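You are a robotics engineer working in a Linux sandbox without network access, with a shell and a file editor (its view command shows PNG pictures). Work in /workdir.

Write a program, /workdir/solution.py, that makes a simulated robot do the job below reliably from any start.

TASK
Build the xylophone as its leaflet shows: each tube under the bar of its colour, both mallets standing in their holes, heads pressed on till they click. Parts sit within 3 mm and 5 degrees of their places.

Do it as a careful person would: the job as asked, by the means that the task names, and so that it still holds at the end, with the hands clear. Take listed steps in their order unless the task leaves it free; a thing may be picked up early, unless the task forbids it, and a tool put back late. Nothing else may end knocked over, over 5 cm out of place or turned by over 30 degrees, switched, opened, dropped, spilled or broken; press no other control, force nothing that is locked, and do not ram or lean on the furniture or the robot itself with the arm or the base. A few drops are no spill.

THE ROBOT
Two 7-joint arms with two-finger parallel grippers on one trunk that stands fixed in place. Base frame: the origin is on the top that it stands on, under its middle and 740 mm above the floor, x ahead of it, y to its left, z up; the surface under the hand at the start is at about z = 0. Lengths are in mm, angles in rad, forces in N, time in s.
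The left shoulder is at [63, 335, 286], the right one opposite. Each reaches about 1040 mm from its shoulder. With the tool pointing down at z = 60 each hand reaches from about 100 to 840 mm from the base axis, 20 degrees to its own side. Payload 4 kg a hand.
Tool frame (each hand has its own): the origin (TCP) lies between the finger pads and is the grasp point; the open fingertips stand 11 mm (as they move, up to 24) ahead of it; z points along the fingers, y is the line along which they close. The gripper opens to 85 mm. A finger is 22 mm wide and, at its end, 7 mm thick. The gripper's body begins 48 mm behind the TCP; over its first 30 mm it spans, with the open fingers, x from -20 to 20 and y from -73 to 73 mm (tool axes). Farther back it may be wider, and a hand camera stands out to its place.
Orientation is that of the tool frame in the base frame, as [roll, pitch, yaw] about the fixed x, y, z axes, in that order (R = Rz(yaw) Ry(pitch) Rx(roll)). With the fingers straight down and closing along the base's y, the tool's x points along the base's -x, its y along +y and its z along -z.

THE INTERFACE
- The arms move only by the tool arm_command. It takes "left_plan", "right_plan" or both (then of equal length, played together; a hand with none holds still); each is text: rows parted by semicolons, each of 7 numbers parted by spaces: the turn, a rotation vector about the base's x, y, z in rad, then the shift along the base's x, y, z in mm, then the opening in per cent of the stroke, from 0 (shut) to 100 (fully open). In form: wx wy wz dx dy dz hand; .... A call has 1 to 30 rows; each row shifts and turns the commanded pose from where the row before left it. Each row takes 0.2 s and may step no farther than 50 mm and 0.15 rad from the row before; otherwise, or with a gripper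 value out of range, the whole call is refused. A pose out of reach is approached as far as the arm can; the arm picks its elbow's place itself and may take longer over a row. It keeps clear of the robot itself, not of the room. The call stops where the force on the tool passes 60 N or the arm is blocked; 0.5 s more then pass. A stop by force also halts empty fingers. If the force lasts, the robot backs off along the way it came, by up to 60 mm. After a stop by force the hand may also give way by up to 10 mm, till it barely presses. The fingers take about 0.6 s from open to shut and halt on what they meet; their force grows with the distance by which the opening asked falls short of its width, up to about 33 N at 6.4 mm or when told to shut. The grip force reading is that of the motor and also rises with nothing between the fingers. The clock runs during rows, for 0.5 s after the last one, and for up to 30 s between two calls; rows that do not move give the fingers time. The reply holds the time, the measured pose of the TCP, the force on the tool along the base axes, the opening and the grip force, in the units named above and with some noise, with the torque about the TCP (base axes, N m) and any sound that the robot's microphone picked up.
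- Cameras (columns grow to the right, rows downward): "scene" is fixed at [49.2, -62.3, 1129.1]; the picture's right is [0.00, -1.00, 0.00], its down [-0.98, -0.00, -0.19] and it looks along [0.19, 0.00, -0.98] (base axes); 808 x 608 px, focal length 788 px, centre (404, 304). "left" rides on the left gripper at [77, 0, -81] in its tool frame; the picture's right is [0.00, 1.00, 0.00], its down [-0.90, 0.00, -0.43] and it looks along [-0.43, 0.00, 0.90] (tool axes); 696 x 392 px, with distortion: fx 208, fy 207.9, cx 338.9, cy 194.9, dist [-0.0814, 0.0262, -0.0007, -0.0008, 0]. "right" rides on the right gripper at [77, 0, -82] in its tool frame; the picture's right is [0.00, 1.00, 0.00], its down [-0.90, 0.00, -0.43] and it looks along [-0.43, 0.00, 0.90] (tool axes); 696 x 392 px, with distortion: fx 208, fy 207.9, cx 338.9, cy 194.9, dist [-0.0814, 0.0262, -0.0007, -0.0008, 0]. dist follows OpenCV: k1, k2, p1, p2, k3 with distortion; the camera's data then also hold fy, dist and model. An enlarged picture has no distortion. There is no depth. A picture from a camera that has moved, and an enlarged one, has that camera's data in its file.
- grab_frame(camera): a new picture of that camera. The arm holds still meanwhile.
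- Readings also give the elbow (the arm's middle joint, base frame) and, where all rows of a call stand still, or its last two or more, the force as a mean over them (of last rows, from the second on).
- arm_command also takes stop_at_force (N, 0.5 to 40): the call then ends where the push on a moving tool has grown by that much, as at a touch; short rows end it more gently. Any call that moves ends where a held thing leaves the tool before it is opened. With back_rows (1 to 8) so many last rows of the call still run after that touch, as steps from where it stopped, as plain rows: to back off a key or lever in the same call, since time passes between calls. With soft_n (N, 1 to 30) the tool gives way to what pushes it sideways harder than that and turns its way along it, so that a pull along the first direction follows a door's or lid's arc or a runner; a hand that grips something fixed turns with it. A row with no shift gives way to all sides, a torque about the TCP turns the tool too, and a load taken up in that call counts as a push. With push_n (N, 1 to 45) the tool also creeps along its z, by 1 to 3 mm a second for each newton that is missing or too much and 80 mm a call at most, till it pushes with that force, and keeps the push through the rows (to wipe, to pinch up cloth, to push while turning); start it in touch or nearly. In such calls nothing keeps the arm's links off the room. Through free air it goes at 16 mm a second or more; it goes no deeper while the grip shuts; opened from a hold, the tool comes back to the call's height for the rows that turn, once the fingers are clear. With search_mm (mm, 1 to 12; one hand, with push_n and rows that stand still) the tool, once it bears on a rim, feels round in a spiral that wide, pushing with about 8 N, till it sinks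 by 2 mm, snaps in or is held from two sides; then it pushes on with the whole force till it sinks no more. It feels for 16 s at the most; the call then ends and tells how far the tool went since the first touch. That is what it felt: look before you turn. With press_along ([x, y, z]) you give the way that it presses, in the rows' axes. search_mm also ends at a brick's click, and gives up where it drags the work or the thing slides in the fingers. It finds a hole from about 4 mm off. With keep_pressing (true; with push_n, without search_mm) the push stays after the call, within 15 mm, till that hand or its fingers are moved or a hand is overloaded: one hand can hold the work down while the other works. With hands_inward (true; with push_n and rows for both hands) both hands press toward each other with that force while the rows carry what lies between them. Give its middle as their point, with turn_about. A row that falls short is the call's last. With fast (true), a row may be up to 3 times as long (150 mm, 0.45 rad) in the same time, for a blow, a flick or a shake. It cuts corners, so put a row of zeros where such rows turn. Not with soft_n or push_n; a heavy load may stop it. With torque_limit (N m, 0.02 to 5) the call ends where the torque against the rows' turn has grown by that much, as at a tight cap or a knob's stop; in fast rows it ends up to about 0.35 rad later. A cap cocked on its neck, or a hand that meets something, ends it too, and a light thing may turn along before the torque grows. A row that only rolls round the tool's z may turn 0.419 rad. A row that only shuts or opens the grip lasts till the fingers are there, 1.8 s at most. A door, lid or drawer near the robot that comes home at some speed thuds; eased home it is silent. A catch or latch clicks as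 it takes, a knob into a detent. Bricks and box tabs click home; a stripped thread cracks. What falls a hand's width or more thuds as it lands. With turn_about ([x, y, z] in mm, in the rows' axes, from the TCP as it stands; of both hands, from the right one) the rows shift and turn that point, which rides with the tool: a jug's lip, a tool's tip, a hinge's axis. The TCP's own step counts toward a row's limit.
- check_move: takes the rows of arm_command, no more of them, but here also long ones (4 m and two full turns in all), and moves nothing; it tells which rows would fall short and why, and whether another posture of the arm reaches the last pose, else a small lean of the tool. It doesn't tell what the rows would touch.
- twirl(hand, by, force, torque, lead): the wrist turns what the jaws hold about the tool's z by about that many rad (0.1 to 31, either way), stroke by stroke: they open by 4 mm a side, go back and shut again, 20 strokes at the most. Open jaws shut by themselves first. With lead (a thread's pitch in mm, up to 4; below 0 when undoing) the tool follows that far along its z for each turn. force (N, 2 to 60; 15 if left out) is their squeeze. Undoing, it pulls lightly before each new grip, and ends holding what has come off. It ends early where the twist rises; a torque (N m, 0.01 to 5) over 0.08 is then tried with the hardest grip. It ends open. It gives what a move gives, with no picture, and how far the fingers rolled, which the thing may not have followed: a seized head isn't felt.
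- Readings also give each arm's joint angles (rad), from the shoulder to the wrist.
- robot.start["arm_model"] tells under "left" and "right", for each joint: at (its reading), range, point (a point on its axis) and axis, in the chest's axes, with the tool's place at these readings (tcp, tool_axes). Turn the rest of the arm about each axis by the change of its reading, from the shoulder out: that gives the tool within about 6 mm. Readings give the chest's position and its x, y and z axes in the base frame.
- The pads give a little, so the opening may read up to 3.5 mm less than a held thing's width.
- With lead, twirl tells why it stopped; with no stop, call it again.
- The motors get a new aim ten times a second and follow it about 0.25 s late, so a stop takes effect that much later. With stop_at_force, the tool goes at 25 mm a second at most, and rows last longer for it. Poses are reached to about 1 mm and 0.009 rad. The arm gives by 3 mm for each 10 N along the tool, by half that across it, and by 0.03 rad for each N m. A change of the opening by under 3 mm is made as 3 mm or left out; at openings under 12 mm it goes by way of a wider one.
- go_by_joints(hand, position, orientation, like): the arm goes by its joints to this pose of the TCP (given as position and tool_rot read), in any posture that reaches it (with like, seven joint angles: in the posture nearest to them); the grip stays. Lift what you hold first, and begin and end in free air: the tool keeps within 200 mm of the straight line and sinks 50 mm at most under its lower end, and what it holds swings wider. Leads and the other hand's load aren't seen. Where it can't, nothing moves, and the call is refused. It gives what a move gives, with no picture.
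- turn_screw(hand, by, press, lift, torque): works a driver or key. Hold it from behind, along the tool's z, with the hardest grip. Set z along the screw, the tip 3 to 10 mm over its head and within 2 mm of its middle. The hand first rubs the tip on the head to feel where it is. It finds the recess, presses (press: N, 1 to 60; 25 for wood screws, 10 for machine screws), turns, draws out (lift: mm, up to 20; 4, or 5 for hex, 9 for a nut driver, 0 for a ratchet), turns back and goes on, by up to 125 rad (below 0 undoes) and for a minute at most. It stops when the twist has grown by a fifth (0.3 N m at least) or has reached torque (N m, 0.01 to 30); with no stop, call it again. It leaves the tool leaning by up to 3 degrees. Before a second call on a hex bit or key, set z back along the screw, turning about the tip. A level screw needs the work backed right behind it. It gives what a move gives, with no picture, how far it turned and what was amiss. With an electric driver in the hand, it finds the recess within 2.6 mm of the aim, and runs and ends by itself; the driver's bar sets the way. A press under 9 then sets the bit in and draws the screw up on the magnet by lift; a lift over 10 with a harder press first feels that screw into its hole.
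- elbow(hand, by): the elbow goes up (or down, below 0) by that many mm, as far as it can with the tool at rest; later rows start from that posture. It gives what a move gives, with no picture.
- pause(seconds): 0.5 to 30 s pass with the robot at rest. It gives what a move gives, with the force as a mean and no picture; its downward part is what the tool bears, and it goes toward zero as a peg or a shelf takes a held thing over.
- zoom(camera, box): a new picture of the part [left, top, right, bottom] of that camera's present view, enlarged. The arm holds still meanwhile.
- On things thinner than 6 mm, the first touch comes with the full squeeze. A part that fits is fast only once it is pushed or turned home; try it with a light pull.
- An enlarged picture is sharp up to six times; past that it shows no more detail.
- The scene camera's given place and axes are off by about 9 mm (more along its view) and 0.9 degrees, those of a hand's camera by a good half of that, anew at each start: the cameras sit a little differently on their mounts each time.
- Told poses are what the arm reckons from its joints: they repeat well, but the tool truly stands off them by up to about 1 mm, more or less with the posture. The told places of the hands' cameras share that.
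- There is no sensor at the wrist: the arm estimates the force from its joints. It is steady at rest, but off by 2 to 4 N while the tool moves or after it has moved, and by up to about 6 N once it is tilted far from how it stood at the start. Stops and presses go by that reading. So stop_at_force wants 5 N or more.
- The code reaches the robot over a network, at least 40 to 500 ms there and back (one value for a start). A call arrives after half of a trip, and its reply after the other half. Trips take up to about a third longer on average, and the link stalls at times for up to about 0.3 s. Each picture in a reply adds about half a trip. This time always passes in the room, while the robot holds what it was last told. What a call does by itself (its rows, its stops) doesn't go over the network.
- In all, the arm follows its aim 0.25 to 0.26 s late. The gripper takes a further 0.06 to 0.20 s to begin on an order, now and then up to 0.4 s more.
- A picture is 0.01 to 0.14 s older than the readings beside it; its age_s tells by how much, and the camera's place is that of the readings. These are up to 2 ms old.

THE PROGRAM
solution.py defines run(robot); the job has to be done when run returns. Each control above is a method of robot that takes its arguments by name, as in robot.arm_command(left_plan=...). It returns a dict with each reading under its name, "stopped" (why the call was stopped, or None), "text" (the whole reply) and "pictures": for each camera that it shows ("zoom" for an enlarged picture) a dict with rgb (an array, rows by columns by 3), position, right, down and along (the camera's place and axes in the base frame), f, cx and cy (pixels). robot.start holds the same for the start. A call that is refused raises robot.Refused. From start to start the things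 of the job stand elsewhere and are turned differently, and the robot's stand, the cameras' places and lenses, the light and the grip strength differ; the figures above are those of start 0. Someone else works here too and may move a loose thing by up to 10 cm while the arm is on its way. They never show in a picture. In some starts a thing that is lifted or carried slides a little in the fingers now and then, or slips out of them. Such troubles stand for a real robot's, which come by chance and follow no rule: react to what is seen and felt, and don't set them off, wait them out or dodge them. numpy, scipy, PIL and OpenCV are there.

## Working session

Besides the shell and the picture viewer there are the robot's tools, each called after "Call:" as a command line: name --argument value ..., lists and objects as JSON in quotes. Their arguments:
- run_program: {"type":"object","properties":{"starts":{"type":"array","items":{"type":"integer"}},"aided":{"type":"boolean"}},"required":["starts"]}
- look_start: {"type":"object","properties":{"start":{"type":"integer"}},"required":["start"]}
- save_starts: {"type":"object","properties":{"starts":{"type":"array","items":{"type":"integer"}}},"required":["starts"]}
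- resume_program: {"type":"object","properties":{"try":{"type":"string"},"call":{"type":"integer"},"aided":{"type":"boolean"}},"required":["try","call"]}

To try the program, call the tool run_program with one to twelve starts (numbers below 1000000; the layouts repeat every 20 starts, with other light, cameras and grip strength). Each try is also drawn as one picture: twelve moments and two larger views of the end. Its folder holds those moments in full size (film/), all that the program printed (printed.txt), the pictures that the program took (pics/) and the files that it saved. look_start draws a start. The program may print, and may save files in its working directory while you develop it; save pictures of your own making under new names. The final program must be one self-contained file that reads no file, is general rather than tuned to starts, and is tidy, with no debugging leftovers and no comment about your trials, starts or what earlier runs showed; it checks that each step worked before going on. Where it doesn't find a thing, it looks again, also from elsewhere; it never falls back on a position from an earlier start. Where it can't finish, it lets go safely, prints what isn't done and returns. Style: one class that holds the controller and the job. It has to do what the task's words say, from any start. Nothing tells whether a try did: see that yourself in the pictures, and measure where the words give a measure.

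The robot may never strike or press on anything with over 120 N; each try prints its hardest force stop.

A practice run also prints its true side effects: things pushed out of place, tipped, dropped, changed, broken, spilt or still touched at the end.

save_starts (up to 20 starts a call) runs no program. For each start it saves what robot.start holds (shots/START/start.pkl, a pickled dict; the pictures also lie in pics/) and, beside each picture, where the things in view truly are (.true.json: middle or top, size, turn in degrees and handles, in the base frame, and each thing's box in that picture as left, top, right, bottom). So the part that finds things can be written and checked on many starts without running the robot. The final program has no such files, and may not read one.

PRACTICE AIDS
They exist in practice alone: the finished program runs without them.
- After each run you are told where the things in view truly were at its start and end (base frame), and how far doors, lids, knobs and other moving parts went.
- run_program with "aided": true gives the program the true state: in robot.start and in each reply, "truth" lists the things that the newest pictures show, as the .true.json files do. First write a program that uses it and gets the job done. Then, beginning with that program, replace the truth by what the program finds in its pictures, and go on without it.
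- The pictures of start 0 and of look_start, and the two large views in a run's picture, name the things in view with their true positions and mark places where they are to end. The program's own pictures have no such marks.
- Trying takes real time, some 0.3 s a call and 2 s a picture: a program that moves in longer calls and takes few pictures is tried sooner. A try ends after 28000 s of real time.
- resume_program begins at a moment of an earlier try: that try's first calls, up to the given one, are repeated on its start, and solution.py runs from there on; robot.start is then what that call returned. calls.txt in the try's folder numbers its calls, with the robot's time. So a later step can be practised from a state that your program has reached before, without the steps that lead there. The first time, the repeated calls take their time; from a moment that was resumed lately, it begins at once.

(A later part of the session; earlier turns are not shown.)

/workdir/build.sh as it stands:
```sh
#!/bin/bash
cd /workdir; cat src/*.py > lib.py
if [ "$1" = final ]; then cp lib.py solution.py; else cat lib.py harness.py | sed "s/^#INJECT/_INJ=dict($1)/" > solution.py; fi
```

```bash
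cd /workdir && sed -n 420,929p src/f_job.py
```

```text
    def due(self):
        """The parts of the leaflet's first unfinished step that are not yet seated."""
        waiting = ([part for part in step if not part.seated] for step in self.steps)
        return next(filter(None, waiting), [])

    def spare_places(self, part):
        """Poses in which a part can be set down clear of the others, the nearest first."""
        model, near = part.model, middle_of(part.model, part.pose)
        spots = [self.frame[:3, 3] + (x, side * y, 0)
                 for x in (-130, -30, 70) for y in range(230, 480, 60) for side in (-1, 1)]
        if model.kind == "stick":
            places = self.stick_places
        elif model.kind == "bar":
            places = [pose(spot, yaw * DEG * UP) for spot in spots for yaw in range(0, 360, 45)]
        else:
            places = map(pose, spots)
        heights = self.heights(20, without=part)
        body = skin([piece.points for piece in model.solids], 8)
        floor = 21 if model.kind == "stick" else 0
        free = [placed for placed in places if height_under(heights, apply(placed, body)).max() <= floor]
        return sorted(free, key=lambda placed: np.linalg.norm(placed[:3, 3] - near))

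    def goals_aside(self, part):
        """Where a part may be let go: flat, or tipped if it is a bar whose dot is not up."""
        places = self.spare_places(part)
        if part.model.kind != "bar" or part.pose[2, 2] > 0.6:
            return places
        return [placed @ tip for placed in places[:32] for tip in tipped(part.model)]

    def ways_to_take(self, part, placed, grip, maps):
        options = []
        roll = 0.14 if at_rest(part.model, placed) else 0.72
        for spin in spins(part.model):
            tool = placed @ spin @ grip.pose
            if tool[2, 2] < -0.45 and abs(tool[2, 1]) < roll:
                room, gap = min((crowding(maps, tool, [grip.width + extra, grip.width]) + price, grip.width + extra)
                                for extra, price in ((20, 0), (12, 0.3), (7, 0.9)))
                eye = apply(raised(tool, 30), self.lenses[self.hand].mount[:3, 3])
                hidden = not in_sight(maps[0], apply(tool, [(0, 0, finger_tip(grip.width) - 12)]), eye)[0]
                options.append(Record(tool=tool, width=grip.width, gap=gap, room=room, cost=room + 2.0 * hidden
                                      + 3 * max(abs(tool[2, 1]) - 0.14, 0) + mistrust(part, tool)))
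        return options

    def ways_to_leave(self, part, grip, maps, goals):
        options, width = [], grip.width
        for goal, spin in product(goals, spins(part.model)[::1 if len(goals) == 1 else 3]):
            tool = goal @ spin @ grip.pose
            if tool[2, 2] < 0.05 and abs(tool[2, 1]) < 0.75:
                drops = part.model.drops if alike(goal, self.seat(part), 1) else (0,)
                cost, drop = min((crowding(maps, raised(tool, drop), [width + 6, width]) + 0.12 * drop, drop)
                                 for drop in drops)
                if part.model.kind == "bar":
                    cost += 6 * (1 - goal[2, 2])
                options.append(Record(tool=tool, goal=goal, spin=spin, drop=drop, cost=cost + mistrust(part, tool)))
        return options

    def plan_for(self, part, placed, goals, limit=np.inf):
        """The cheapest hand and grip that take a part from a pose and bring it to a goal, or None."""
        maps = self.maps(part)
        best = None
        for grip in grips(part.model):
            if grip.cost >= limit:
                break
            takes = self.ways_to_take(part, placed, grip, maps)
            if all(np.isinf(option.cost) for option in takes):
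                continue
            leaves = self.ways_to_leave(part, grip, maps, goals)
            for hand in HANDS:
                take = self.lenses[hand].sure and cheapest(self.arms[hand], takes, OVERVIEW)
                leave = take and cheapest(self.arms[hand], leaves, part.depth + 60)
                if leave:
                    cost = (grip.cost + take.cost + leave.cost + (hand != self.hand)
                            + sum(failure.hand == hand for failure in part.failures))
                    if cost < limit:
                        best, limit = Record(hand=hand, take=take, leave=leave, cost=cost), cost
        return best

    def plan(self, part):
        """How to seat a part, or to set it aside if it is not due or gives a better grip then."""
        due, seat = part in self.due(), self.seat(part)
        direct = self.plan_for(part, part.pose, [seat]) if due else None
        if direct and direct.cost < AWKWARD or np.isinf(self.ease(part)):
            return direct
        goals = [goal for goal in self.goals_aside(part) if not alike(goal, part.pose, 25, 1)]
        if due and goals and at_rest(part.model, goals[0]):
            limit = direct.cost - 1.5 if direct else np.inf
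            goals = [goal for goal in goals[:24] if self.plan_for(part, goal, [seat], limit)]
        return goals and self.plan_for(part, part.pose, goals) or direct

    def plan_drag(self, part):
        """How to draw a bar that lies on the table to where the fingers have room, or None."""
        top = np.vstack(placed_solids(part.model, part.pose))[:, 2].max()
        if part.model.kind != "bar" or top > part.model.width + 3 or self.ease(part) < AWKWARD:
            return None
        seated = [other for other in self.parts if other.seated]
        heights = self.supposing(seated, None, lambda: self.heights(without=part))
        middle = middle_of(part.model, part.pose)
        body = middle + 0.85 * (skin(placed_solids(part.model, part.pose), 4) - middle) / (0.87, 1, 1)
        yaw, maps, plans = np.arctan2(part.pose[1, 0], part.pose[0, 0]), self.maps(part), []
        presses = [downward((*middle[:2], top), yaw + side * 90 * DEG, pitch * DEG)
                   @ pose((np.sign(pitch) * PAD_HALF_WIDTH, 0, -finger_tip(SPREAD)))
                   for side in (-1, 1) for pitch in (0, -15, 15, -30, 30)]
        for heading, length in product(yaw + np.arange(0, 360, 45) * DEG, (25, 50, 90, 140)):
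            shift = length * np.array([np.cos(heading), np.sin(heading), 0])
            if any(height_under(heights, body + share * shift).max() > 0 for share in np.linspace(0.1, 1, 10)):
                continue
            cost = length / 40 + self.supposing([part], pose(shift) @ part.pose, lambda: self.ease(part))
            options = [Record(tool=tool, shift=shift, cost=cost + 4 * (1 + tool[2, 2]) + mistrust(part, tool) + max(
                crowding(maps, pose(share * shift + 2 * UP) @ tool, [SPREAD]) for share in (0, 0.5, 1)))
                for tool in presses]
            for hand in HANDS:
                best = self.lenses[hand].sure and cheapest(self.arms[hand], options, OVERVIEW)
                if best and posture(self.arms[hand], pose(shift) @ best.tool) is not None:
                    plans.append(Record(hand=hand, part=part, **vars(best)))
        return min(plans, key=lambda plan: plan.cost, default=None)

    def neighbours(self, point, reach):
        """The loose parts round a point, the nearest first."""
        def distance(part):
            return np.linalg.norm((middle_of(part.model, part.pose) - point)[:2])

        loose = [part for part in self.parts if part.pose is not None and not part.seated]
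        return sorted((part for part in loose if distance(part) < reach), key=distance)

    def supposing(self, parts, placed, question):
        """The answer to a question if these parts were at a pose, or gone."""
        poses = [part.pose for part in parts]
        for part in parts:
            part.pose = placed
        answer = question()
        for part, before in zip(parts, poses):
            part.pose = before
        return answer

    def trapped_by(self, part):
        """A loose part that would be hard to take from under this one, once it is seated."""
        seat = self.seat(part)
        for other in self.neighbours(seat[:3, 3], 220) if part.model.kind == "bar" else ():
            if other is not part:
                later = self.supposing([part], seat, lambda: self.ease(other))
                if later > 2.5 and later > self.ease(other) + 1 and self.plan(other):
                    return other
        return None

    def blocked_by(self, part):
        """The nearest loose part that can be taken, if this one has a roomy grip without its neighbours."""
        near = self.neighbours(middle_of(part.model, part.pose), 170)[1:]
        if not self.supposing(near, None, lambda: self.roomy(part)):
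            return None
        return next(filter(self.roomy, near), None)

    def roomy(self, part):
        plan = self.plan(part)
        return bool(plan) and plan.cost < CROWDING_COSTS[1]

    def ease(self, part):
        """The cost of the best grip on a part, wherever it is to go."""
        maps = self.maps(part)
        best = np.inf
        for grip in grips(part.model):
            if grip.cost < best:
                takes = self.ways_to_take(part, part.pose, grip, maps)
                for arm in self.arms.values():
                    take = takes and cheapest(arm, takes, OVERVIEW)
                    best = min(best, grip.cost + take.cost) if take else best
        return best

    def choose(self, waiting):
        """The part to handle next: one that is due or in the way; None if none can be taken."""
        waiting = sorted(waiting, key=lambda part: (at_rest(part.model, part.pose), part.setbacks))
        for part in filter(self.roomy, waiting):
            return self.trapped_by(part) or part
        for part in chain(filter(None, map(self.blocked_by, waiting)), filter(self.plan, waiting)):
            return part
        return None

    # ------------------------------------------------------------ taking

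    def confirm(self, part, view=None):
        """Measure a resting part's place anew."""
        view = view or self.photo(np.vstack(placed_solids(part.model, part.pose)))
        heights = self.heights(without=part, loose=False, wall=False)
        tilt = 1e-4 if at_rest(part.model, part.pose) else 0.01
        lift = 0.1 if at_rest(part.model, part.pose) and part.model.kind == "bar" else 1
        placed = fit([view], part.model, part.pose, (tilt, tilt, 0.03, 3, 3, lift), 4, heights,
                     pose(middle_of(part.model, part.pose)))
        score, share = agreement(view, part.model, placed, heights)
        if score > (0.55 if at_rest(part.model, part.pose) else 0.35):
            part.pose, part.last_seen = on_table(part.model, placed), middle_of(part.model, placed)
        elif share > 0.1:
            part.pose = None
            raise RuntimeError(f"the {part.name} is not where it was")

    def hover(self, part):
        """Go over a part and look at it and its surroundings, until the plan for it holds."""
        for crowded in (0, 1.5, 1.5, 1.5):
            plan = self.plan(part)
            if not plan:
                break
            self.use(plan.hand)
            self.trying = Record(hand=self.hand, tool=plan.take.tool)
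            self.openings[self.hand] = STROKE
            self.travel(raised(plan.take.tool, OVERVIEW))
            view = self.photo(circle(120, middle_of(part.model, part.pose)))
            grip = inverse(part.pose) @ plan.take.tool
            if part not in self.find_parts([view]):
                self.confirm(part, view)
            maps = self.maps(part)
            for tool in (part.pose @ spin @ grip for spin in spins(part.model)):
                if alike(tool, plan.take.tool, 20, 0.13) and crowding(
                        maps, tool, [plan.take.gap, plan.take.width]) <= max(plan.take.room, crowded):
                    plan.take.tool = tool
                    return plan
        raise RuntimeError(f"there is no grip on the {part.name}")

    def take(self, part):
        """Pick a part up, with looks at it from close by and just before the fingers shut."""
        plan = self.hover(part)
        grip = inverse(part.pose) @ plan.take.tool
        self.openings[self.hand] = plan.take.gap
        self.move(raised(plan.take.tool, OVERVIEW), raised(plan.take.tool, 30), stride=30)
        try:
            self.confirm(part)
            tool = part.pose @ grip
            if not self.feel(raised(tool, 20), tool):
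                raise RuntimeError(f"the fingers touched something beside the {part.name}")
            self.confirm(part)
            self.set_opening(0)
            self.held = Record(part=part, width=plan.take.width,
                               pose=centred(part.model, inverse(part.pose) @ self.tool()))
            self.check_hold()
        except RuntimeError:
            self.let_go(plan.take.gap)
            raise
        self.move(raised(self.tool(), 40), stride=15)
        return plan

    def let_go(self, gap):
        """Open the fingers and draw the hand up."""
        self.held = None
        self.set_opening(gap)
        self.move(raised(self.tool(), 25), stride=10)
        self.move(raised(self.tool(), 70), stride=30)

    def measure_grip(self, view):
        """Find how the part sits between the fingers, in case it has slid."""
        model = self.held.part.model
        axes = view.tool @ pose((0, 0, finger_tip(self.held.width) - 6))
        guess = view.tool @ inverse(self.held.pose)
        found = [(fit([view], model, guess, (0.01, 1e-4, 0.01, 0.02, 0.7, 0.02), 2, axes=axes), 0.0)]
        if model.kind == "head":
            slides, spread = [(shift, 0) for shift in (0, 3, -3)], (0.01, 0.01, 0.01, 2, 0.7, 2)
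        else:
            slides = [(0, tilt) for tilt in (0, 0.12, -0.12, 0.25, -0.25)]
            spread = (0.01, 0.06, 0.01, 2, 0.7, 2)
        for shift, tilt in slides:
            slid = axes @ pose((shift, 0, 0), (0, tilt, 0)) @ inverse(axes) @ guess
            doubt = 0.4 * abs(tilt) + 0.02 * abs(shift) + (0.08 if model.kind in ("tube", "head") else -0.02)
            found.append((fit([view], model, slid, spread, 4 if shift else 8, axes=axes), doubt))
        scores = [agreement(view, model, placed)[0] - doubt for placed, doubt in found]
        if max(scores) < 0.33:
            raise RuntimeError(f"the {self.held.part.name} is not seen between the fingers")
        self.held.pose = inverse(found[np.argmax(scores)][0]) @ view.tool

    # ------------------------------------------------------------ seating

    def carry(self, part, goals, height):
        """Bring the held part over the best of its goals."""
        ways = self.ways_to_leave(part, self.held, self.maps(part), goals)
        leave = cheapest(self.arms[self.hand], ways, height)
        if not leave:
            raise RuntimeError(f"there is no room to set the {part.name} down")
        self.trying = Record(hand=self.hand, tool=leave.tool)
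        self.travel(raised(leave.tool, height))
        return leave

    def aim(self, part, spin, wary):
        """Look at the held part and its seat: the tool's poses at the seat's mouth and in the seat."""
        placed = self.tool() @ inverse(self.held.pose)
        body = circle(15, 40 * UP) if part.model.kind == "stick" else part.model.solids[0].points
        view = self.photo(np.vstack([apply(placed, body), circle(15, placed[:3, 3]),
                                     circle(35, self.seat(part)[:3, 3] + part.depth * UP)]))
        self.measure_grip(view)
        frame = self.follow_stick(part.base, view) if part.base else self.follow_frame(view)
        if frame is None and wary:
            self.frame_moved, self.trying = True, None
            raise RuntimeError("the frame is not where it was")
        if frame is None and part.base:
            part.base.pose, part.base.seated = None, False
            raise RuntimeError(f"the {part.base.name} is not seen standing")
        frame = self.frame if frame is None else frame
        home = frame @ part.seat @ spin @ self.held.pose
        return pose(self.lean(part) + part.depth * UP) @ home, home

    def follow_stick(self, stick, view):
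        """Bring a standing stick's pose up to date: the frame's pose, or None if it is not seen."""
        view, heights = self.past_load(view), self.heights(without=stick, wall=False)
        placed = fit([view], stick.model, stick.pose, (0.02, 0.02, 1e-4, 0.3, 0.3, 0.1), 4, heights,
                     pose(apply(self.seat(stick), (0, 0, HOLE_DEPTH / 2))))
        if agreement(view, stick.model, placed, heights)[0] < 0.4:
            return None
        stick.pose = placed
        return self.frame

    def lean(self, part):
        """How far the tip of the stick that is to bear a part leans out of the upright."""
        if not part.base:
            return np.zeros(3)
        return apply(part.base.pose - self.seat(part.base), (0, 0, STICK_LENGTH))

    def enter(self, part, mouth, drop):
        """Lower the held part from over its seat's mouth; False if it does not go in."""
        def depth():
            return mouth[2, 3] - self.tool()[2, 3]

        self.settle(raised(mouth, 4))
        self.feel(raised(mouth, -7), stride=2)
        if depth() < part.model.entry or part.base:
            return depth() > part.model.entry
        way = part.depth - drop - 0.5
        self.feel(raised(self.aims[self.hand], depth() - way), force=1.5 * GUARD)
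        if depth() < 0.6 * way or part.model.kind != "bar":
            return depth() > 0.6 * way
        grip = self.held.pose
        self.measure_grip(self.photo(placed_solids(part.model, self.tool() @ inverse(grip))[0]))
        return alike(grip, self.held.pose, 6, 0.05)

    def press(self, home):
        """Push down toward a pose, harder each time until it clicks; False if nothing is met."""
        self.clicked = False
        self.settle(raised(home, self.tool()[2, 3] - home[2, 3]))
        for force in PRESSES:
            unhindered = self.feel(raised(home, 2 - GIVE * force), stride=2, force=force)
            if self.clicked:
                return True
        return not unhindered

    def press_from_above(self, head, home):
        """Press on a head with the shut fingertips, as the grip was too weak to make it click."""
        edge = PAD_HALF_WIDTH * np.round(np.clip(10 * home[2, 0], -1, 1))
        top = apply(self.seat(head), HEAD_HEIGHT * UP)
        tool = pose(top - apply(home, (-edge, 0, finger_tip(0)))) @ home
        self.set_opening(0)
        self.move(raised(tool, 50), raised(tool, 12), stride=20)
        self.press(raised(tool, -2))
        self.let_go(head.model.width + 12)

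    def finish_mallet(self, head, home):
        """Let go of a head that is on its stick, see that it has clicked, and set the mallet straight."""
        self.held, head.pose, head.last_seen = None, None, self.seat(head)[:3, 3]
        gap = head.model.width + 12
        self.feel(raised(home, -1), stride=2)
        home = raised(home, self.tool()[2, 3] - home[2, 3] + 0.5)
        self.settle(home)
        self.let_go(gap)
        if not self.clicked:
            self.press_from_above(head, home)
        for _ in range(3):
            self.check_seat(head)
            lean = (head.pose - self.seat(head))[:3, 3] * (1, 1, 0)
            if np.linalg.norm(lean) < LEAN:
                return
            self.move(raised(pose(lean) @ home, 60))
            self.feel(pose(lean) @ home, stride=10)
            self.set_opening(0)
            home = pose(-0.3 * lean) @ home
            self.settle(home)
            self.let_go(gap)

    def insert(self, part, wary=True):
        """Carry the held part to its seat, lower it in, let go and check that it sits."""
        for _ in range(2):
            grip = self.held.pose
            leave = self.carry(part, [self.seat(part)], part.depth + 55)
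            mouth, home = self.aim(part, leave.spin, wary)
            if alike(grip, self.held.pose, 2.5, 0.04):
                break
        for along, aside in PECKS:
            self.move(raised(mouth, 30 if part.base else 18), stride=20)
            mouth, home = self.aim(part, leave.spin, wary)
            across = unit(mouth[:3, 1] * (1, 1, 0))
            offset = pose(along * np.cross(across, UP) + aside * across)
            if self.enter(part, offset @ mouth, leave.drop) and (not part.base or self.press(home)):
                break
            self.move(raised(self.tool(), mouth[2, 3] + 8 - self.tool()[2, 3]), stride=10)
        else:
            self.frame_moved = wary
            raise RuntimeError(f"the {part.name} does not go in")
        if part.base:
            self.finish_mallet(part, home)
        else:
            self.let_go(part.model.width + 6)
            self.check_seat(part)

    def check_seat(self, part):
        """Look at a part that has just been let go in its seat."""
        part.pose, part.last_seen = self.seat(part), self.seat(part)[:3, 3]
        view = self.photo(np.vstack([circle(70, middle_of(part.model, part.pose)),
                                     *placed_solids(part.model, part.pose)]))
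        self.follow_frame(view)
        part.pose, part.seated = None, False
        if not self.sits(part, [view]):
            raise RuntimeError(f"the {part.name} does not sit")

    def set_aside(self, part, places):
        """Set the held part down on the table."""
        leave = self.carry(part, places, 45)
        self.feel(raised(leave.tool, 20), raised(leave.tool, -3))
        part.pose = leave.goal if at_rest(part.model, leave.goal) else None
        part.last_seen = middle_of(part.model, leave.goal)
        self.let_go(self.held.width + 12)

    def make_room(self, waiting):
        """Draw a bar that is wedged in out into the open, under two fingertips."""
        near = [self.neighbours(middle_of(part.model, part.pose), 80) for part in waiting]
        plan = next(filter(None, map(self.plan_drag, chain(waiting, *near))), None)
        if not plan:
            self.part.pose = None
            raise RuntimeError(f"there is no grip on the {self.part.name}")
        part = self.part = plan.part
        part.setbacks += 1
        self.use(plan.hand)
        self.trying, self.openings[self.hand] = plan, SPREAD
        self.travel(raised(plan.tool, OVERVIEW))
        self.move(raised(plan.tool, 30), stride=30)
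        press = inverse(part.pose) @ plan.tool
        self.confirm(part)
        self.feel(raised(part.pose @ press, 10), raised(part.pose @ press, -6), stride=3)
        self.play([pose(plan.shift) @ self.tool()], stride=6, push_n=GUARD, press_along=[0, 0, -1])
        part.pose, part.last_seen = None, middle_of(part.model, part.pose) + plan.shift
        self.let_go(SPREAD)

    # ------------------------------------------------------------ the whole

    def unfold(self):
        """Bring both arms from their starting postures to the sides."""
        for self.hand in HANDS:
            x, y, _ = self.reading("position")
            self.move(pose((min(x, 420), y, 410) - self.reading("position")) @ self.tool())
        for self.hand in HANDS:
            self.go_by_joints(self.parking())
        self.hand = HANDS[0]

    def advance(self, waiting):
        """Do the next thing that the job needs."""
        self.trying = None
        lost = [part for part in self.parts if part.pose is None
                and (part.setbacks < 2 or part in waiting)]
        if self.frame_moved:
            self.look_for_frame()
            if self.held:
                self.insert(self.held.part, wary=False)
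        elif self.held:
            self.set_aside(self.held.part, self.goals_aside(self.held.part))
        elif lost:
            self.part = lost[0]
            self.look_for(self.part)
        elif not waiting:
            self.review()
        else:
            self.part = waiting[0]
            chosen = self.choose(waiting)
            if chosen:
                self.handle(chosen)
            else:
                self.make_room(waiting)

    def handle(self, part):
        """Take a part and seat it, or set it aside if that is the plan."""
        self.part = part
        goal = self.take(part).leave.goal
        if alike(goal, self.seat(part), 10):
            self.insert(part)
        else:
            part.setbacks += 1
            self.set_aside(part, [goal])

    def put_down(self):
        """Lower what the hand still holds until it rests, and let go."""
        if self.held:
            self.feel(raised(self.tool(), -self.tool()[2, 3]))
            self.let_go(STROKE)

    def attempt(self, action, *arguments):
        """Do something; False, with a word on why, if it went wrong."""
        try:
            action(*arguments)
        except (RuntimeError, ValueError, cv2.error, self.robot.Refused) as trouble:
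            print(f"Setback: {trouble}.")
            return False
        return True

    def build(self):
        ready = any(self.attempt(self.unfold) and self.attempt(self.look_around) for _ in range(2))
        while ready and not self.reviewed and all(part.setbacks < SETBACKS for part in self.parts):
            if not self.attempt(self.advance, self.due()):
                self.part.setbacks += 1
                if self.trying and self.part.pose is not None:
                    self.part.failures.append(self.trying)
        if self.held:
            self.attempt(self.set_aside, self.held.part, self.goals_aside(self.held.part))
        self.attempt(self.put_down)
        self.attempt(self.travel, self.parking())
        missing = [part.name for part in self.parts if not part.seated]
        print(f"Not in place: {', '.join(missing)}." if missing else "The xylophone is built.")


def run(robot):
    XylophoneBuilder(robot).build()
```

```bash
cd /workdir && cat harness.py; cat sm.sh lg.sh; cat ed.py
```

```text
# ======== development harness
import pickle as _pk, time as _time, traceback as _tb, functools as _ft
np.set_printoptions(precision=3,suppress=True,linewidth=200)
_LOG=open('log.txt','w'); _VIEWS=[]; _SNAPS=[]; _FITS=[]; _J=[None]; _depth=[0]
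def _log(*a): print('%6.1f'%_J[0].state['clock'],' '*_depth[0],*a,file=_LOG,flush=True)
def _fmt(a):
    if isinstance(a,Record) and hasattr(a,'model'): return a.name
    if isinstance(a,Record) and hasattr(a,'image'): return 'view%d'%a.index
    if isinstance(a,Record): return '{'+' '.join('%s=%s'%(k,_fmt(v)) for k,v in vars(a).items() if k!='spin')+'}'
    if isinstance(a,np.ndarray) and a.shape==(4,4):
        t,s=tilt_and_spin(a) if a[2,2]<-.05 else (a[:3,2],0); return '<%.1f %.1f %.1f|%d %d>'%(*a[:3,3],s/DEG,np.linalg.norm(t)/DEG)
    if isinstance(a,np.ndarray): return str(a) if a.size<10 else 'arr'
    if isinstance(a,(list,tuple)): return '['+','.join(map(_fmt,a[:14]))+']'
    if isinstance(a,float): return '%.2f'%a
    return str(a)
def _trace(name):
    f=getattr(XylophoneBuilder,name,None)
    if f is None: return
    def g(self,*a,**k):
        _log('>',name,*map(_fmt,a));_depth[0]+=1
        if name in('choose','insert','look_for','set_aside'): _SNAPS.append(_pk.dumps({k:v for k,v in vars(self).items() if k not in('robot','state')}|{'clock':self.state['clock'],'state':{k:v for k,v in self.state.items() if k not in('pictures','truth')},'arg':a}))
        try: r=f(self,*a,**k)
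        except Exception as e: _log('!!',name,repr(e)[:200]);raise
        finally: _depth[0]-=1
        if r is not None: _log('<',name,_fmt(r))
        return r
    setattr(XylophoneBuilder,name,g)
for _n in 'take insert choose travel go_by_joints calibrate sits find_parts find_frame survey enter set_aside press look_for look_for_frame let_go plan find_fallen make_room plan_drag review finish_mallet press_from_above'.split(): _trace(_n)
_make_view=make_view
def make_view(picture,lens,gap):
    v=_make_view(picture,lens,gap);v.index=len(_VIEWS)
    _VIEWS.append(dict(jpg=cv2.imencode('.jpg',picture['rgb'][...,::-1],[1,97])[1],pic={k:x for k,x in picture.items() if k!='rgb'},lens=lens,gap=gap,hand=_J[0].hand,clock=_J[0].state['clock']));return v
_fit=fit
def fit(views,model,guess,spread,reach,heights=None,axes=None):
    r=_fit(views,model,guess,spread,reach,heights,axes)
    who=_tb.extract_stack(limit=2)[0].name
    if who not in('sightings','tumbles','sight_frame','find_leaflet','<listcomp>') and views:
        v=views[-1];e=contour(v,model,r,heights);_FITS.append((v.index,who,model.kind,getattr(model,'colour',''),guess,r,e.pixels))
        p=middle_of(model,r) if model.kind!='frame' else r[:3,3];d=difference(guess,r)
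        _log('fit',who,model.kind,'view%d'%v.index,'at',r[:3,3].round(1),'d',d[:3].round(3),d[3:].round(1),'agree %.2f %.2f'%agreement(v,model,r,heights))
    return r
_mc=mount_correction
def mount_correction(*a):
    r=_mc(*a);_log('mount',difference(np.eye(4),r[0]),r[1]);return r
_DROP=[False];_RNG=[None];_INJ={}
#INJECT
_carry=XylophoneBuilder.carry
def _carry2(self,part,goals,height):
    k=part.model.kind
    if _INJ.get(k,(0,0))[0]>0 and part.setbacks==0 and _RNG[0].random()<_INJ[k][1]:
        _INJ[k]=(_INJ[k][0]-1,_INJ[k][1]);_DROP[0]=True
    if _INJ.get('frame',(0,0))[0]>0 and part.setbacks==0 and _RNG[0].random()<_INJ['frame'][1]:
        _INJ['frame']=(_INJ['frame'][0]-1,_INJ['frame'][1]);d=_RNG[0].uniform(-1,1,3)*(25,60,.15)
        self.shift_frame(nudged(self.frame,np.array([0,0,d[2],-abs(d[0]),d[1],0])));_log('INJECT frame',d)
        if len(goals)==1: goals=[self.seat(part)]
    return _carry(self,part,goals,height)
XylophoneBuilder.carry=_carry2
class _Robot:
    def __init__(s,r): s.r=r;s.start=r.start;s.Refused=r.Refused;s.n=0;s.truth={}
    def __getattr__(s,n):
        def call(**k):
            s.n+=1
            if n=='arm_command' and _DROP[0]:
                key=_J[0].hand+'_plan';rows=k[key].split('; ');_DROP[0]=False
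                at=int(_RNG[0].integers(1,max(2,len(rows)-1)));rows=rows[:at+2]+['0 0 0 0 0 0 0']*5
                gap=(_J[0].held.part.model.width+8)/.85
                rows=[r if not at<=i<at+4 else r.rsplit(' ',1)[0]+' %.1f'%gap for i,r in enumerate(rows)][:30]
                k[key]='; '.join(rows);_log('INJECT drop',_J[0].held.part.name,'row',at)
            r=getattr(s.r,n)(**k);h=_J[0].hand
            for t in r.get('truth') or []:
                if isinstance(t,dict) and 'centre' in t and True:
                    key=(t['name'],tuple(t['centre']),t.get('tilt'))
                    if key not in s.truth and s.n>30 and n=='zoom': _log('   TRUE',t['name'],t['centre'],t.get('yaw'),t.get('tilt'))
                    if n=='zoom': s.truth[key]=1
            if h+'_position' in r and n!='zoom':
                x=[l for l in r['text'].split('\n') if l and not l.startswith(('left','right','chest','clock'))]
                _log('#%d'%s.n,n[:3],h[0],len(k.get(h+'_plan','').split(';')),{a:b for a,b in k.items() if not a.endswith('plan') and n=='arm_command'} or '',r[h+'_position'],'F',r[h+'_wrist_force'],'gap',r[h+'_finger_gap'],'q',*['%.1f'%a for a in r[h+'_joint angles']],' | '.join(x).replace("the force on the tool changed by as much as was asked; the commanded pose now lies on the row's line, as far along as the tool got",'')[:300])
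            if 'heard' in r.get('text','') and not s.truth.get('k'): s.truth['k']=1;_log('keys',{k:v for k,v in r.items() if not k.startswith(('left','right','truth','text','chest'))})
            if n=='check_move' and 'every row' not in r['text']: _log('check',r['text'][:400].replace('\n',' | '))
            return r
        return call
def _judge(robot):
    T=robot.grab_frame(camera='scene').get('truth')
    if not T: return
    _pk.dump((robot.start.get('truth'),T),open('truth.pkl','wb'))
def run(robot):
    _RNG[0]=np.random.default_rng(int(robot.start['pictures']['scene']['rgb'].astype(int).sum()))
    t0=_time.time();j=XylophoneBuilder(_Robot(robot));_J[0]=j
    try: j.build()
    except Exception: _tb.print_exc(file=_LOG);print('CRASH',_tb.format_exc()[-300:])
    try: _judge(robot)
    except Exception: _tb.print_exc(file=_LOG)
    _log('end',_time.time()-t0,_time.process_time(),len(_VIEWS))
    _pk.dump((_VIEWS,_FITS),open('views.pkl','wb'));_pk.dump(_SNAPS,open('snaps.pkl','wb'))
#!/bin/bash
# sm.sh batch : summary
for d in runs/$1_start*; do echo "== $d $(tail -1 $d/log.txt | cut -c1-60)"; grep -h "!!" $d/log.txt | awk '{t=$1; $1="";$2="";$3=""; if($0!=p) print "  ",t,$0; p=$0}' | cut -c1-150 | head -${2:-12}
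awk '/> insert/{printf "%s%s:",substr($4,1,1),substr($5,1,1)} /> enter/{split($8,a,"|"); z=a[1]; f=1} f&&/stop_at_force/{s=$0; sub(/.*0} \[/,"",s); split(s,b,"[],[]"); if($0~/stopped/) printf "%.1f! ", b[3]-z; else printf ". "; f=0} /> press/{p=1} p&&/heard: snap/{s=$0; sub(/.*force.: /,"",s); sub(/}.*/,"",s); printf "snap%s ",s; p=0} END{print ""}' $d/log.txt; done
#!/bin/bash
# lg.sh run_dir pattern lines
awk -v p="$2" '$0~p{f=1} f' runs/*$1/log.txt | grep -v "> feel\|< feel\|> settle\|> find_parts\|> plan\|> take\|> install\|!! install\|!! take" | sed 's/  */ /g; s/, / /g' | cut -c1-${4:-200} | head -${3:-50}
def sub(f,a,b):
    s=open(f).read();assert a in s,(f,a);open(f,'w').write(s.replace(a,b,1))
def between(f,a,b,new):
    s=open(f).read();i=s.index(a);j=s.index(b,i) if b else len(s);open(f,'w').write(s[:i]+new+s[j:])
G,M,C,H,S,P,J=['src/'+n+'.py' for n in 'a_geometry b_models c_vision d_map d_search e_paths f_job'.split()]
```

```bash
cd /workdir && ./build.sh && python -c "import ast;ast.parse(open('solution.py').read())" && cat src/a_geometry.py src/b_models.py
```

```text
"""Builds the xylophone of the leaflet: tubes, bars, mallet sticks, mallet heads.

Every thing is a model of convex solids and flat circles. The same models serve to find
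the things in the hand cameras' pictures, to measure a part between the fingers, and to
draw the height map on which grips and ways are checked. Lengths are in mm, angles in
rad, and a pose is a 4 x 4 matrix.
"""
from functools import lru_cache
from itertools import chain, product
from types import SimpleNamespace as Record

import cv2
import numpy as np
from scipy.linalg import block_diag
from scipy.ndimage import map_coordinates, maximum_filter1d, uniform_filter
from scipy.optimize import least_squares
from scipy.spatial import ConvexHull
from scipy.spatial.transform import Rotation

DEG = np.pi / 180
UP = np.array([0.0, 0.0, 1.0])
HANDS = ("left", "right")


# ---------------------------------------------------------------- geometry

def pose(position=(0, 0, 0), turn=(0, 0, 0)):
    result = np.eye(4)
    result[:3, :3] = cv2.Rodrigues(np.array(turn, float))[0]
    result[:3, 3] = position
    return result


def pose_from_axes(position, x, y, z):
    result = pose(position)
    result[:3, :3] = Rotation.from_matrix(np.column_stack([x, y, z])).as_matrix()
    return result


def inverse(frame):
    return np.linalg.inv(frame)


def apply(frame, points):
    return np.asarray(points, float) @ frame[:3, :3].T + frame[:3, 3]


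def raised(frame, height):
    return pose(height * UP) @ frame


def difference(start, end):
    """The turn and the shift, in base axes, that lead from one pose to another."""
    turn = Rotation.from_matrix(end[:3, :3] @ start[:3, :3].T).as_rotvec()
    return np.r_[turn, end[:3, 3] - start[:3, 3]]


def alike(first, second, shift, turn=0.3):
    step = difference(first, second)
    return np.linalg.norm(step[:3]) < turn and np.linalg.norm(step[3:]) < shift


def nudged(frame, step, pivot=None):
    """The pose turned about a pivot (by default its origin) and shifted, in base axes."""
    pivot = frame[:3, 3] if pivot is None else pivot
    return pose(pivot + step[3:], step[:3]) @ pose(-pivot) @ frame


def unit(vector):
    return vector / np.linalg.norm(vector, axis=-1, keepdims=True)


def downward(position, yaw, pitch=0.0):
    """A tool pose with the fingers down and the camera on the side given by yaw."""
    return pose(position, yaw * UP) @ pose(turn=(np.pi, 0, 0)) @ pose(turn=(0, pitch, 0))


def circle(radius, centre=(0, 0, 0), count=48):
    angles = np.linspace(0, 2 * np.pi, count, endpoint=False)
    return radius * np.column_stack([np.cos(angles), np.sin(angles), 0 * angles]) + centre


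def lathe(*profile, count=48):
    return np.vstack([circle(radius, (0, 0, z), count) for radius, z in profile])


def block(xs, ys, zs):
    return np.array(list(product(xs, ys, zs)), float)


def prism(xs, corners):
    return np.array([(x, y, z) for x in xs for y, z in corners], float)


def skin(solids, spacing):
    """Points spread over the surface of convex solids."""
    points = []
    for solid in solids:
        for a, b, c in solid[ConvexHull(solid).simplices]:
            count = int(np.linalg.norm([a - b, b - c, c - a], axis=1).max() / spacing) + 1
            i, j = np.triu_indices(count + 1)
            points.append(a + np.outer(i, b - a) / count + np.outer(j - i, c - a) / count)
    points = np.vstack(points)
    corners = np.vstack(solids)
    kept = np.unique(np.round(points / (0.6 * spacing)), axis=0, return_index=True)[1]
    return np.vstack([points[kept], corners])


# ---------------------------------------------------------------- the hand and the arm

STROKE = 85.0
PAD_HALF_WIDTH = 11.0


def finger_tip(gap):
    """How far the fingertips stand ahead of the TCP at an opening."""
    return np.sqrt(57.5 ** 2 - (gap / 2 - 5.5) ** 2) - 33.0


@lru_cache(maxsize=None)
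def finger_solids(gap):
    y, tip = gap / 2, finger_tip(gap)
    knuckle = -88 + 0.3 * (STROKE - gap)
    side = [
        block((-11, 11), (y, y + 7.5), (tip - 38, tip)),
        prism((-9, 9), [(y + 5, tip - 5), (y + 12.5, tip - 6), (y + 32, tip - 47),
                        (y + 2, tip - 47)]),
        prism((-15, 15), [(y + 21, tip - 45), (y + 33, tip - 48), (69, knuckle),
                          (64, knuckle - 8), (30, -88)]),
        prism((-20, 20), [(y + 1, tip - 38), (y + 14, tip - 40), (20, -80), (6, -78)]),
    ]
    return side + [solid * (1, -1, 1) for solid in side]


HAND_BODY = [
    prism((-20, 20), [(-22, -47), (22, -47), (43, -78), (-43, -78), (38, -95), (-38, -95)]),
    lathe((30, -84), (40, -96), (42, -240), (56, -265), (56, -360), count=12),
    block((-59, -30), (-19, 19), (-118, -75)),
    prism((-17, 17), [(60, -87), (84, -75), (101, -106), (77, -119), (35, -126), (35, -112)]
          )[:, [1, 0, 2]],
    block((25, 73), (-47, 47), (-168, -134)),
]
BODY_POINTS = skin(HAND_BODY, 9)


@lru_cache(maxsize=None)
def finger_points(gap):
    return skin(finger_solids(gap), 5)


def hand_points(gap):
    return np.vstack([finger_points(gap), BODY_POINTS])


def read_arm(start, hand):
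    """The arm's joints in the base frame, from the model that the robot gives."""
    model = start["arm_model"][hand]
    chest = pose_from_axes(start["chest position"], *start["chest axes"])
    return Record(at=np.array(model["at"]), range=np.array(model["range"]),
                  points=apply(chest, model["point"]),
                  axes=unit(np.array(model["axis"]) @ chest[:3, :3].T),
                  tool=chest @ pose_from_axes(model["tcp"], *model["tool_axes"]))


def forward(arm, angles):
    """The tool's pose, and each joint's point and axis, at these joint angles."""
    link, points, axes = np.eye(4), [], []
    for point, axis, angle in zip(arm.points, arm.axes, angles - arm.at):
        points.append(apply(link, point))
        axes.append(link[:3, :3] @ axis)
        joint = pose(point, angle * axis)
        joint[:3, 3] -= joint[:3, :3] @ point
        link = link @ joint
    return link @ arm.tool, np.array(points), np.array(axes)


def posture(arm, target):
    """Joint angles that reach a pose with the elbow up and clear of the other arm, or None."""
    wrist = apply(target, (0, 0, -310)) - arm.points[1]
    from_other = apply(target, [(0, 0, -310), (0, 0, -150)])[:, :2] - arm.points[1, :2] * (1, -1)
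    if not 265 < np.linalg.norm(wrist) < 722 or np.linalg.norm(from_other, axis=1).min() < 215:
        return None
    heading = np.arctan2(wrist[1], wrist[0]) * arm.axes[0, 2]
    free = [0, 1, 3, 4, 5, 6]
    for swivel in (0, 0.5, -0.5, 1, -1):
        angles = np.array([heading + swivel, 0.4, swivel, 1.6, 0, 1.1, 0])
        for _ in range(25):
            tool, points, axes = forward(arm, angles)
            error = difference(tool, target) / (1, 1, 1, 300, 300, 300)
            if np.abs(error).max() < 2e-3:
                break
            slopes = np.hstack([axes, np.cross(axes, tool[:3, 3] - points) / 300])[free]
            step = np.linalg.solve(slopes @ slopes.T + 2e-3 * np.eye(6), slopes @ error)
            angles[free] += step * min(1, 0.8 / np.abs(step).max())
        else:
            continue
        if np.cos(angles[4]) < -0.5:
            angles[4:] = angles[4] + np.pi, -angles[5], angles[6] + np.pi
        angles = (angles + np.pi) % (2 * np.pi) - np.pi
        spare = np.minimum(angles - arm.range[:, 0], arm.range[:, 1] - angles)
        if (spare > (0.2, 0.1, 0.1, 0.04, 0.2, 0.06, 0.15)).all() and points[3, 2] > 340:
            return angles
    return None




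# ---------------------------------------------------------------- the things

NOTES = ("red", "orange", "yellow", "green", "blue")
TUBE_HEIGHTS = (75, 66, 58, 48, 42)
BAR_LENGTHS = (190, 179, 168, 157, 146)
RING_PLACES = (105, 63, 21, -21, -63)
MALLET_HOLES = ((32, -115), (-32, -115))
PIN_SHARE = 0.276
PLATE_TOP, RAIL_TOP, PIN_TOP = 76.0, 94.0, 113.0
COLLAR, BAR_THICKNESS, HEAD_HEIGHT = 12.0, 12.0, 23.0
STICK_LENGTH, HANDLE_LENGTH = 170.0, 70.0
HOLE_DEPTH, SOCKET_DEPTH = 45.0, 13.5


def solid(points, colour=None):
    return Record(points=points, colour=colour)


def mark(points, colour=None, outside=False):
    """A level outline, anticlockwise from above, and the colour that it bounds."""
    return Record(points=points, colour=colour, outside=outside)


def tube_model(colour, height):
    neck = height - COLLAR
    return Record(
        kind="tube", colour=colour, height=height, width=30.0,
        feet=[(0, 0, 0)], entry=4.0, drops=(0, 4, 9, 15),
        solids=[solid(lathe((13.9, neck), (14.7, neck + 1), (14.7, height - 1), (13.9, height))),
                solid(lathe((10.8, 0), (12.3, 2), (12.3, neck)))],
        marks=[mark(circle(10.9, (0, 0, height)), "dark")])


def bar_model(colour, length):
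    top = BAR_THICKNESS
    holes = [(side * PIN_SHARE * length, 0, top) for side in (-1, 1)]
    return Record(
        kind="bar", colour=colour, length=length, width=28.0,
        feet=holes, entry=2.2, drops=(0, 3, 6),
        solids=[solid(block((-length / 2, length / 2), (-14, 14), (0, top)), "rosewood")],
        marks=[mark(circle(8, (0, 0, top)), colour)] + [mark(circle(2.8, hole)) for hole in holes])


def stick_model():
    end = STICK_LENGTH
    return Record(
        kind="stick", colour="black", length=end, width=7.0,
        feet=[(0, 0, 0)], entry=4.0, drops=(0, 8),
        solids=[solid(lathe((4, 0), (5.35, 2), (5.35, HANDLE_LENGTH)), "black"),
                solid(lathe((3.25, HANDLE_LENGTH), (3.25, end - 2), (2.3, end)))],
        marks=[])


def head_model():
    top = HEAD_HEIGHT
    return Record(
        kind="head", colour="white", height=top, width=25.0,
        feet=[(0, 0, 0)], entry=3.0, drops=(0,),
        solids=[solid(lathe((11, 0), (12.5, 2), (12.5, top - 3), (10, top)))],
        marks=[mark(circle(11.8, (0, 0, top - 1)), "white")])


def frame_model():
    solids = [solid(block((-65, 65), (-135, 135), (0, PLATE_TOP)), "beech")]
    marks = [mark(circle(6.25, (x, y, PLATE_TOP)), "dark") for x, y in MALLET_HOLES]
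    for colour, y in zip(NOTES, RING_PLACES):
        marks += [mark(circle(19, (0, y, PLATE_TOP)), colour),
                  mark(circle(14.66, (0, y, PLATE_TOP)), colour, outside=True)]
    for side in (-1, 1):
        pins = np.array([(side * PIN_SHARE * length, y, 0)
                         for length, y in zip(BAR_LENGTHS, RING_PLACES)])
        along = unit(pins[0] - pins[-1])
        across = 5.5 * np.cross(along, UP)
        first, last = pins[0] + 20 * along, pins[-1] - 20 * along
        strip = np.array([first + across, first - across, last - across, last + across])
        marks.append(mark(strip + RAIL_TOP * UP, "black"))
        solids.append(solid(np.vstack([strip + PLATE_TOP * UP, strip + RAIL_TOP * UP])))
        solids += [solid(lathe((2.5, RAIL_TOP), (2.5, PIN_TOP), count=8) + pin) for pin in pins]
    return Record(kind="frame", solids=solids, marks=marks)


def rest_model():
    beams = [solid(block((x - 5, x + 5), (-42, 42), (0, 21))) for x in (-52, 52)]
    return Record(kind="rest", solids=[solid(block((-60, 60), (-42, 42), (0, 5)))] + beams)


def leaflet_model():
    """The leaning sheet, with its origin in the middle of its foot."""
    sheet = np.array([(x, y, z) for x, z in ((0, 2), (193, 265)) for y in (-210, 210)], float)
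    return Record(kind="leaflet", solids=[solid(sheet, "white")], marks=[])


FRAME, REST, LEAFLET = frame_model(), rest_model(), leaflet_model()
LEAFLET_STEPS = [block((x, 200), (-210, 210), (0, 1.37 * (x + 8))) for x in range(0, 193, 8)]


def kit():
    """The parts in the leaflet's order, each with its seat and how deep it goes in there."""
    def part(name, model, seat, depth, base=None):
        return Record(name=name, model=model, seat=pose(seat), depth=depth, base=base, pose=None,
                      last_seen=None, seated=False, failures=[], setbacks=0)

    tubes = [part(f"{colour} tube", tube_model(colour, height), (0, y, PLATE_TOP + COLLAR - height), height - COLLAR)
             for colour, height, y in zip(NOTES, TUBE_HEIGHTS, RING_PLACES)]
    bars = [part(f"{colour} bar", bar_model(colour, length), (0, y, RAIL_TOP), PIN_TOP - RAIL_TOP)
            for colour, length, y in zip(NOTES, BAR_LENGTHS, RING_PLACES)]
    stick, head = stick_model(), head_model()
    sticks = [part(f"{order} stick", stick, (x, y, PLATE_TOP - HOLE_DEPTH), HOLE_DEPTH)
              for order, (x, y) in zip(("first", "second"), MALLET_HOLES)]
    heads = [part(base.name.replace("stick", "head"), head,
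                  apply(base.seat, (0, 0, STICK_LENGTH - SOCKET_DEPTH)), SOCKET_DEPTH, base)
             for base in sticks]
    return tubes[::-1], bars[::-1], sticks, heads


def frame_under(bars):
    """The frame as it looks with these bars on it: their dots show instead of the rings."""
    dots = [mark(apply(bar.seat, bar.model.marks[0].points), bar.model.colour) for bar in bars]
    rest = [part for part in FRAME.marks if all(part.colour != dot.colour for dot in dots)]
    return Record(kind="frame", solids=FRAME.solids, marks=dots + rest)


def placed_solids(model, placed):
    return [apply(placed, part.points) for part in model.solids]


def middle_of(model, placed):
    """The middle of a part's first solid."""
    return apply(placed, model.solids[0].points.mean(axis=0))
```

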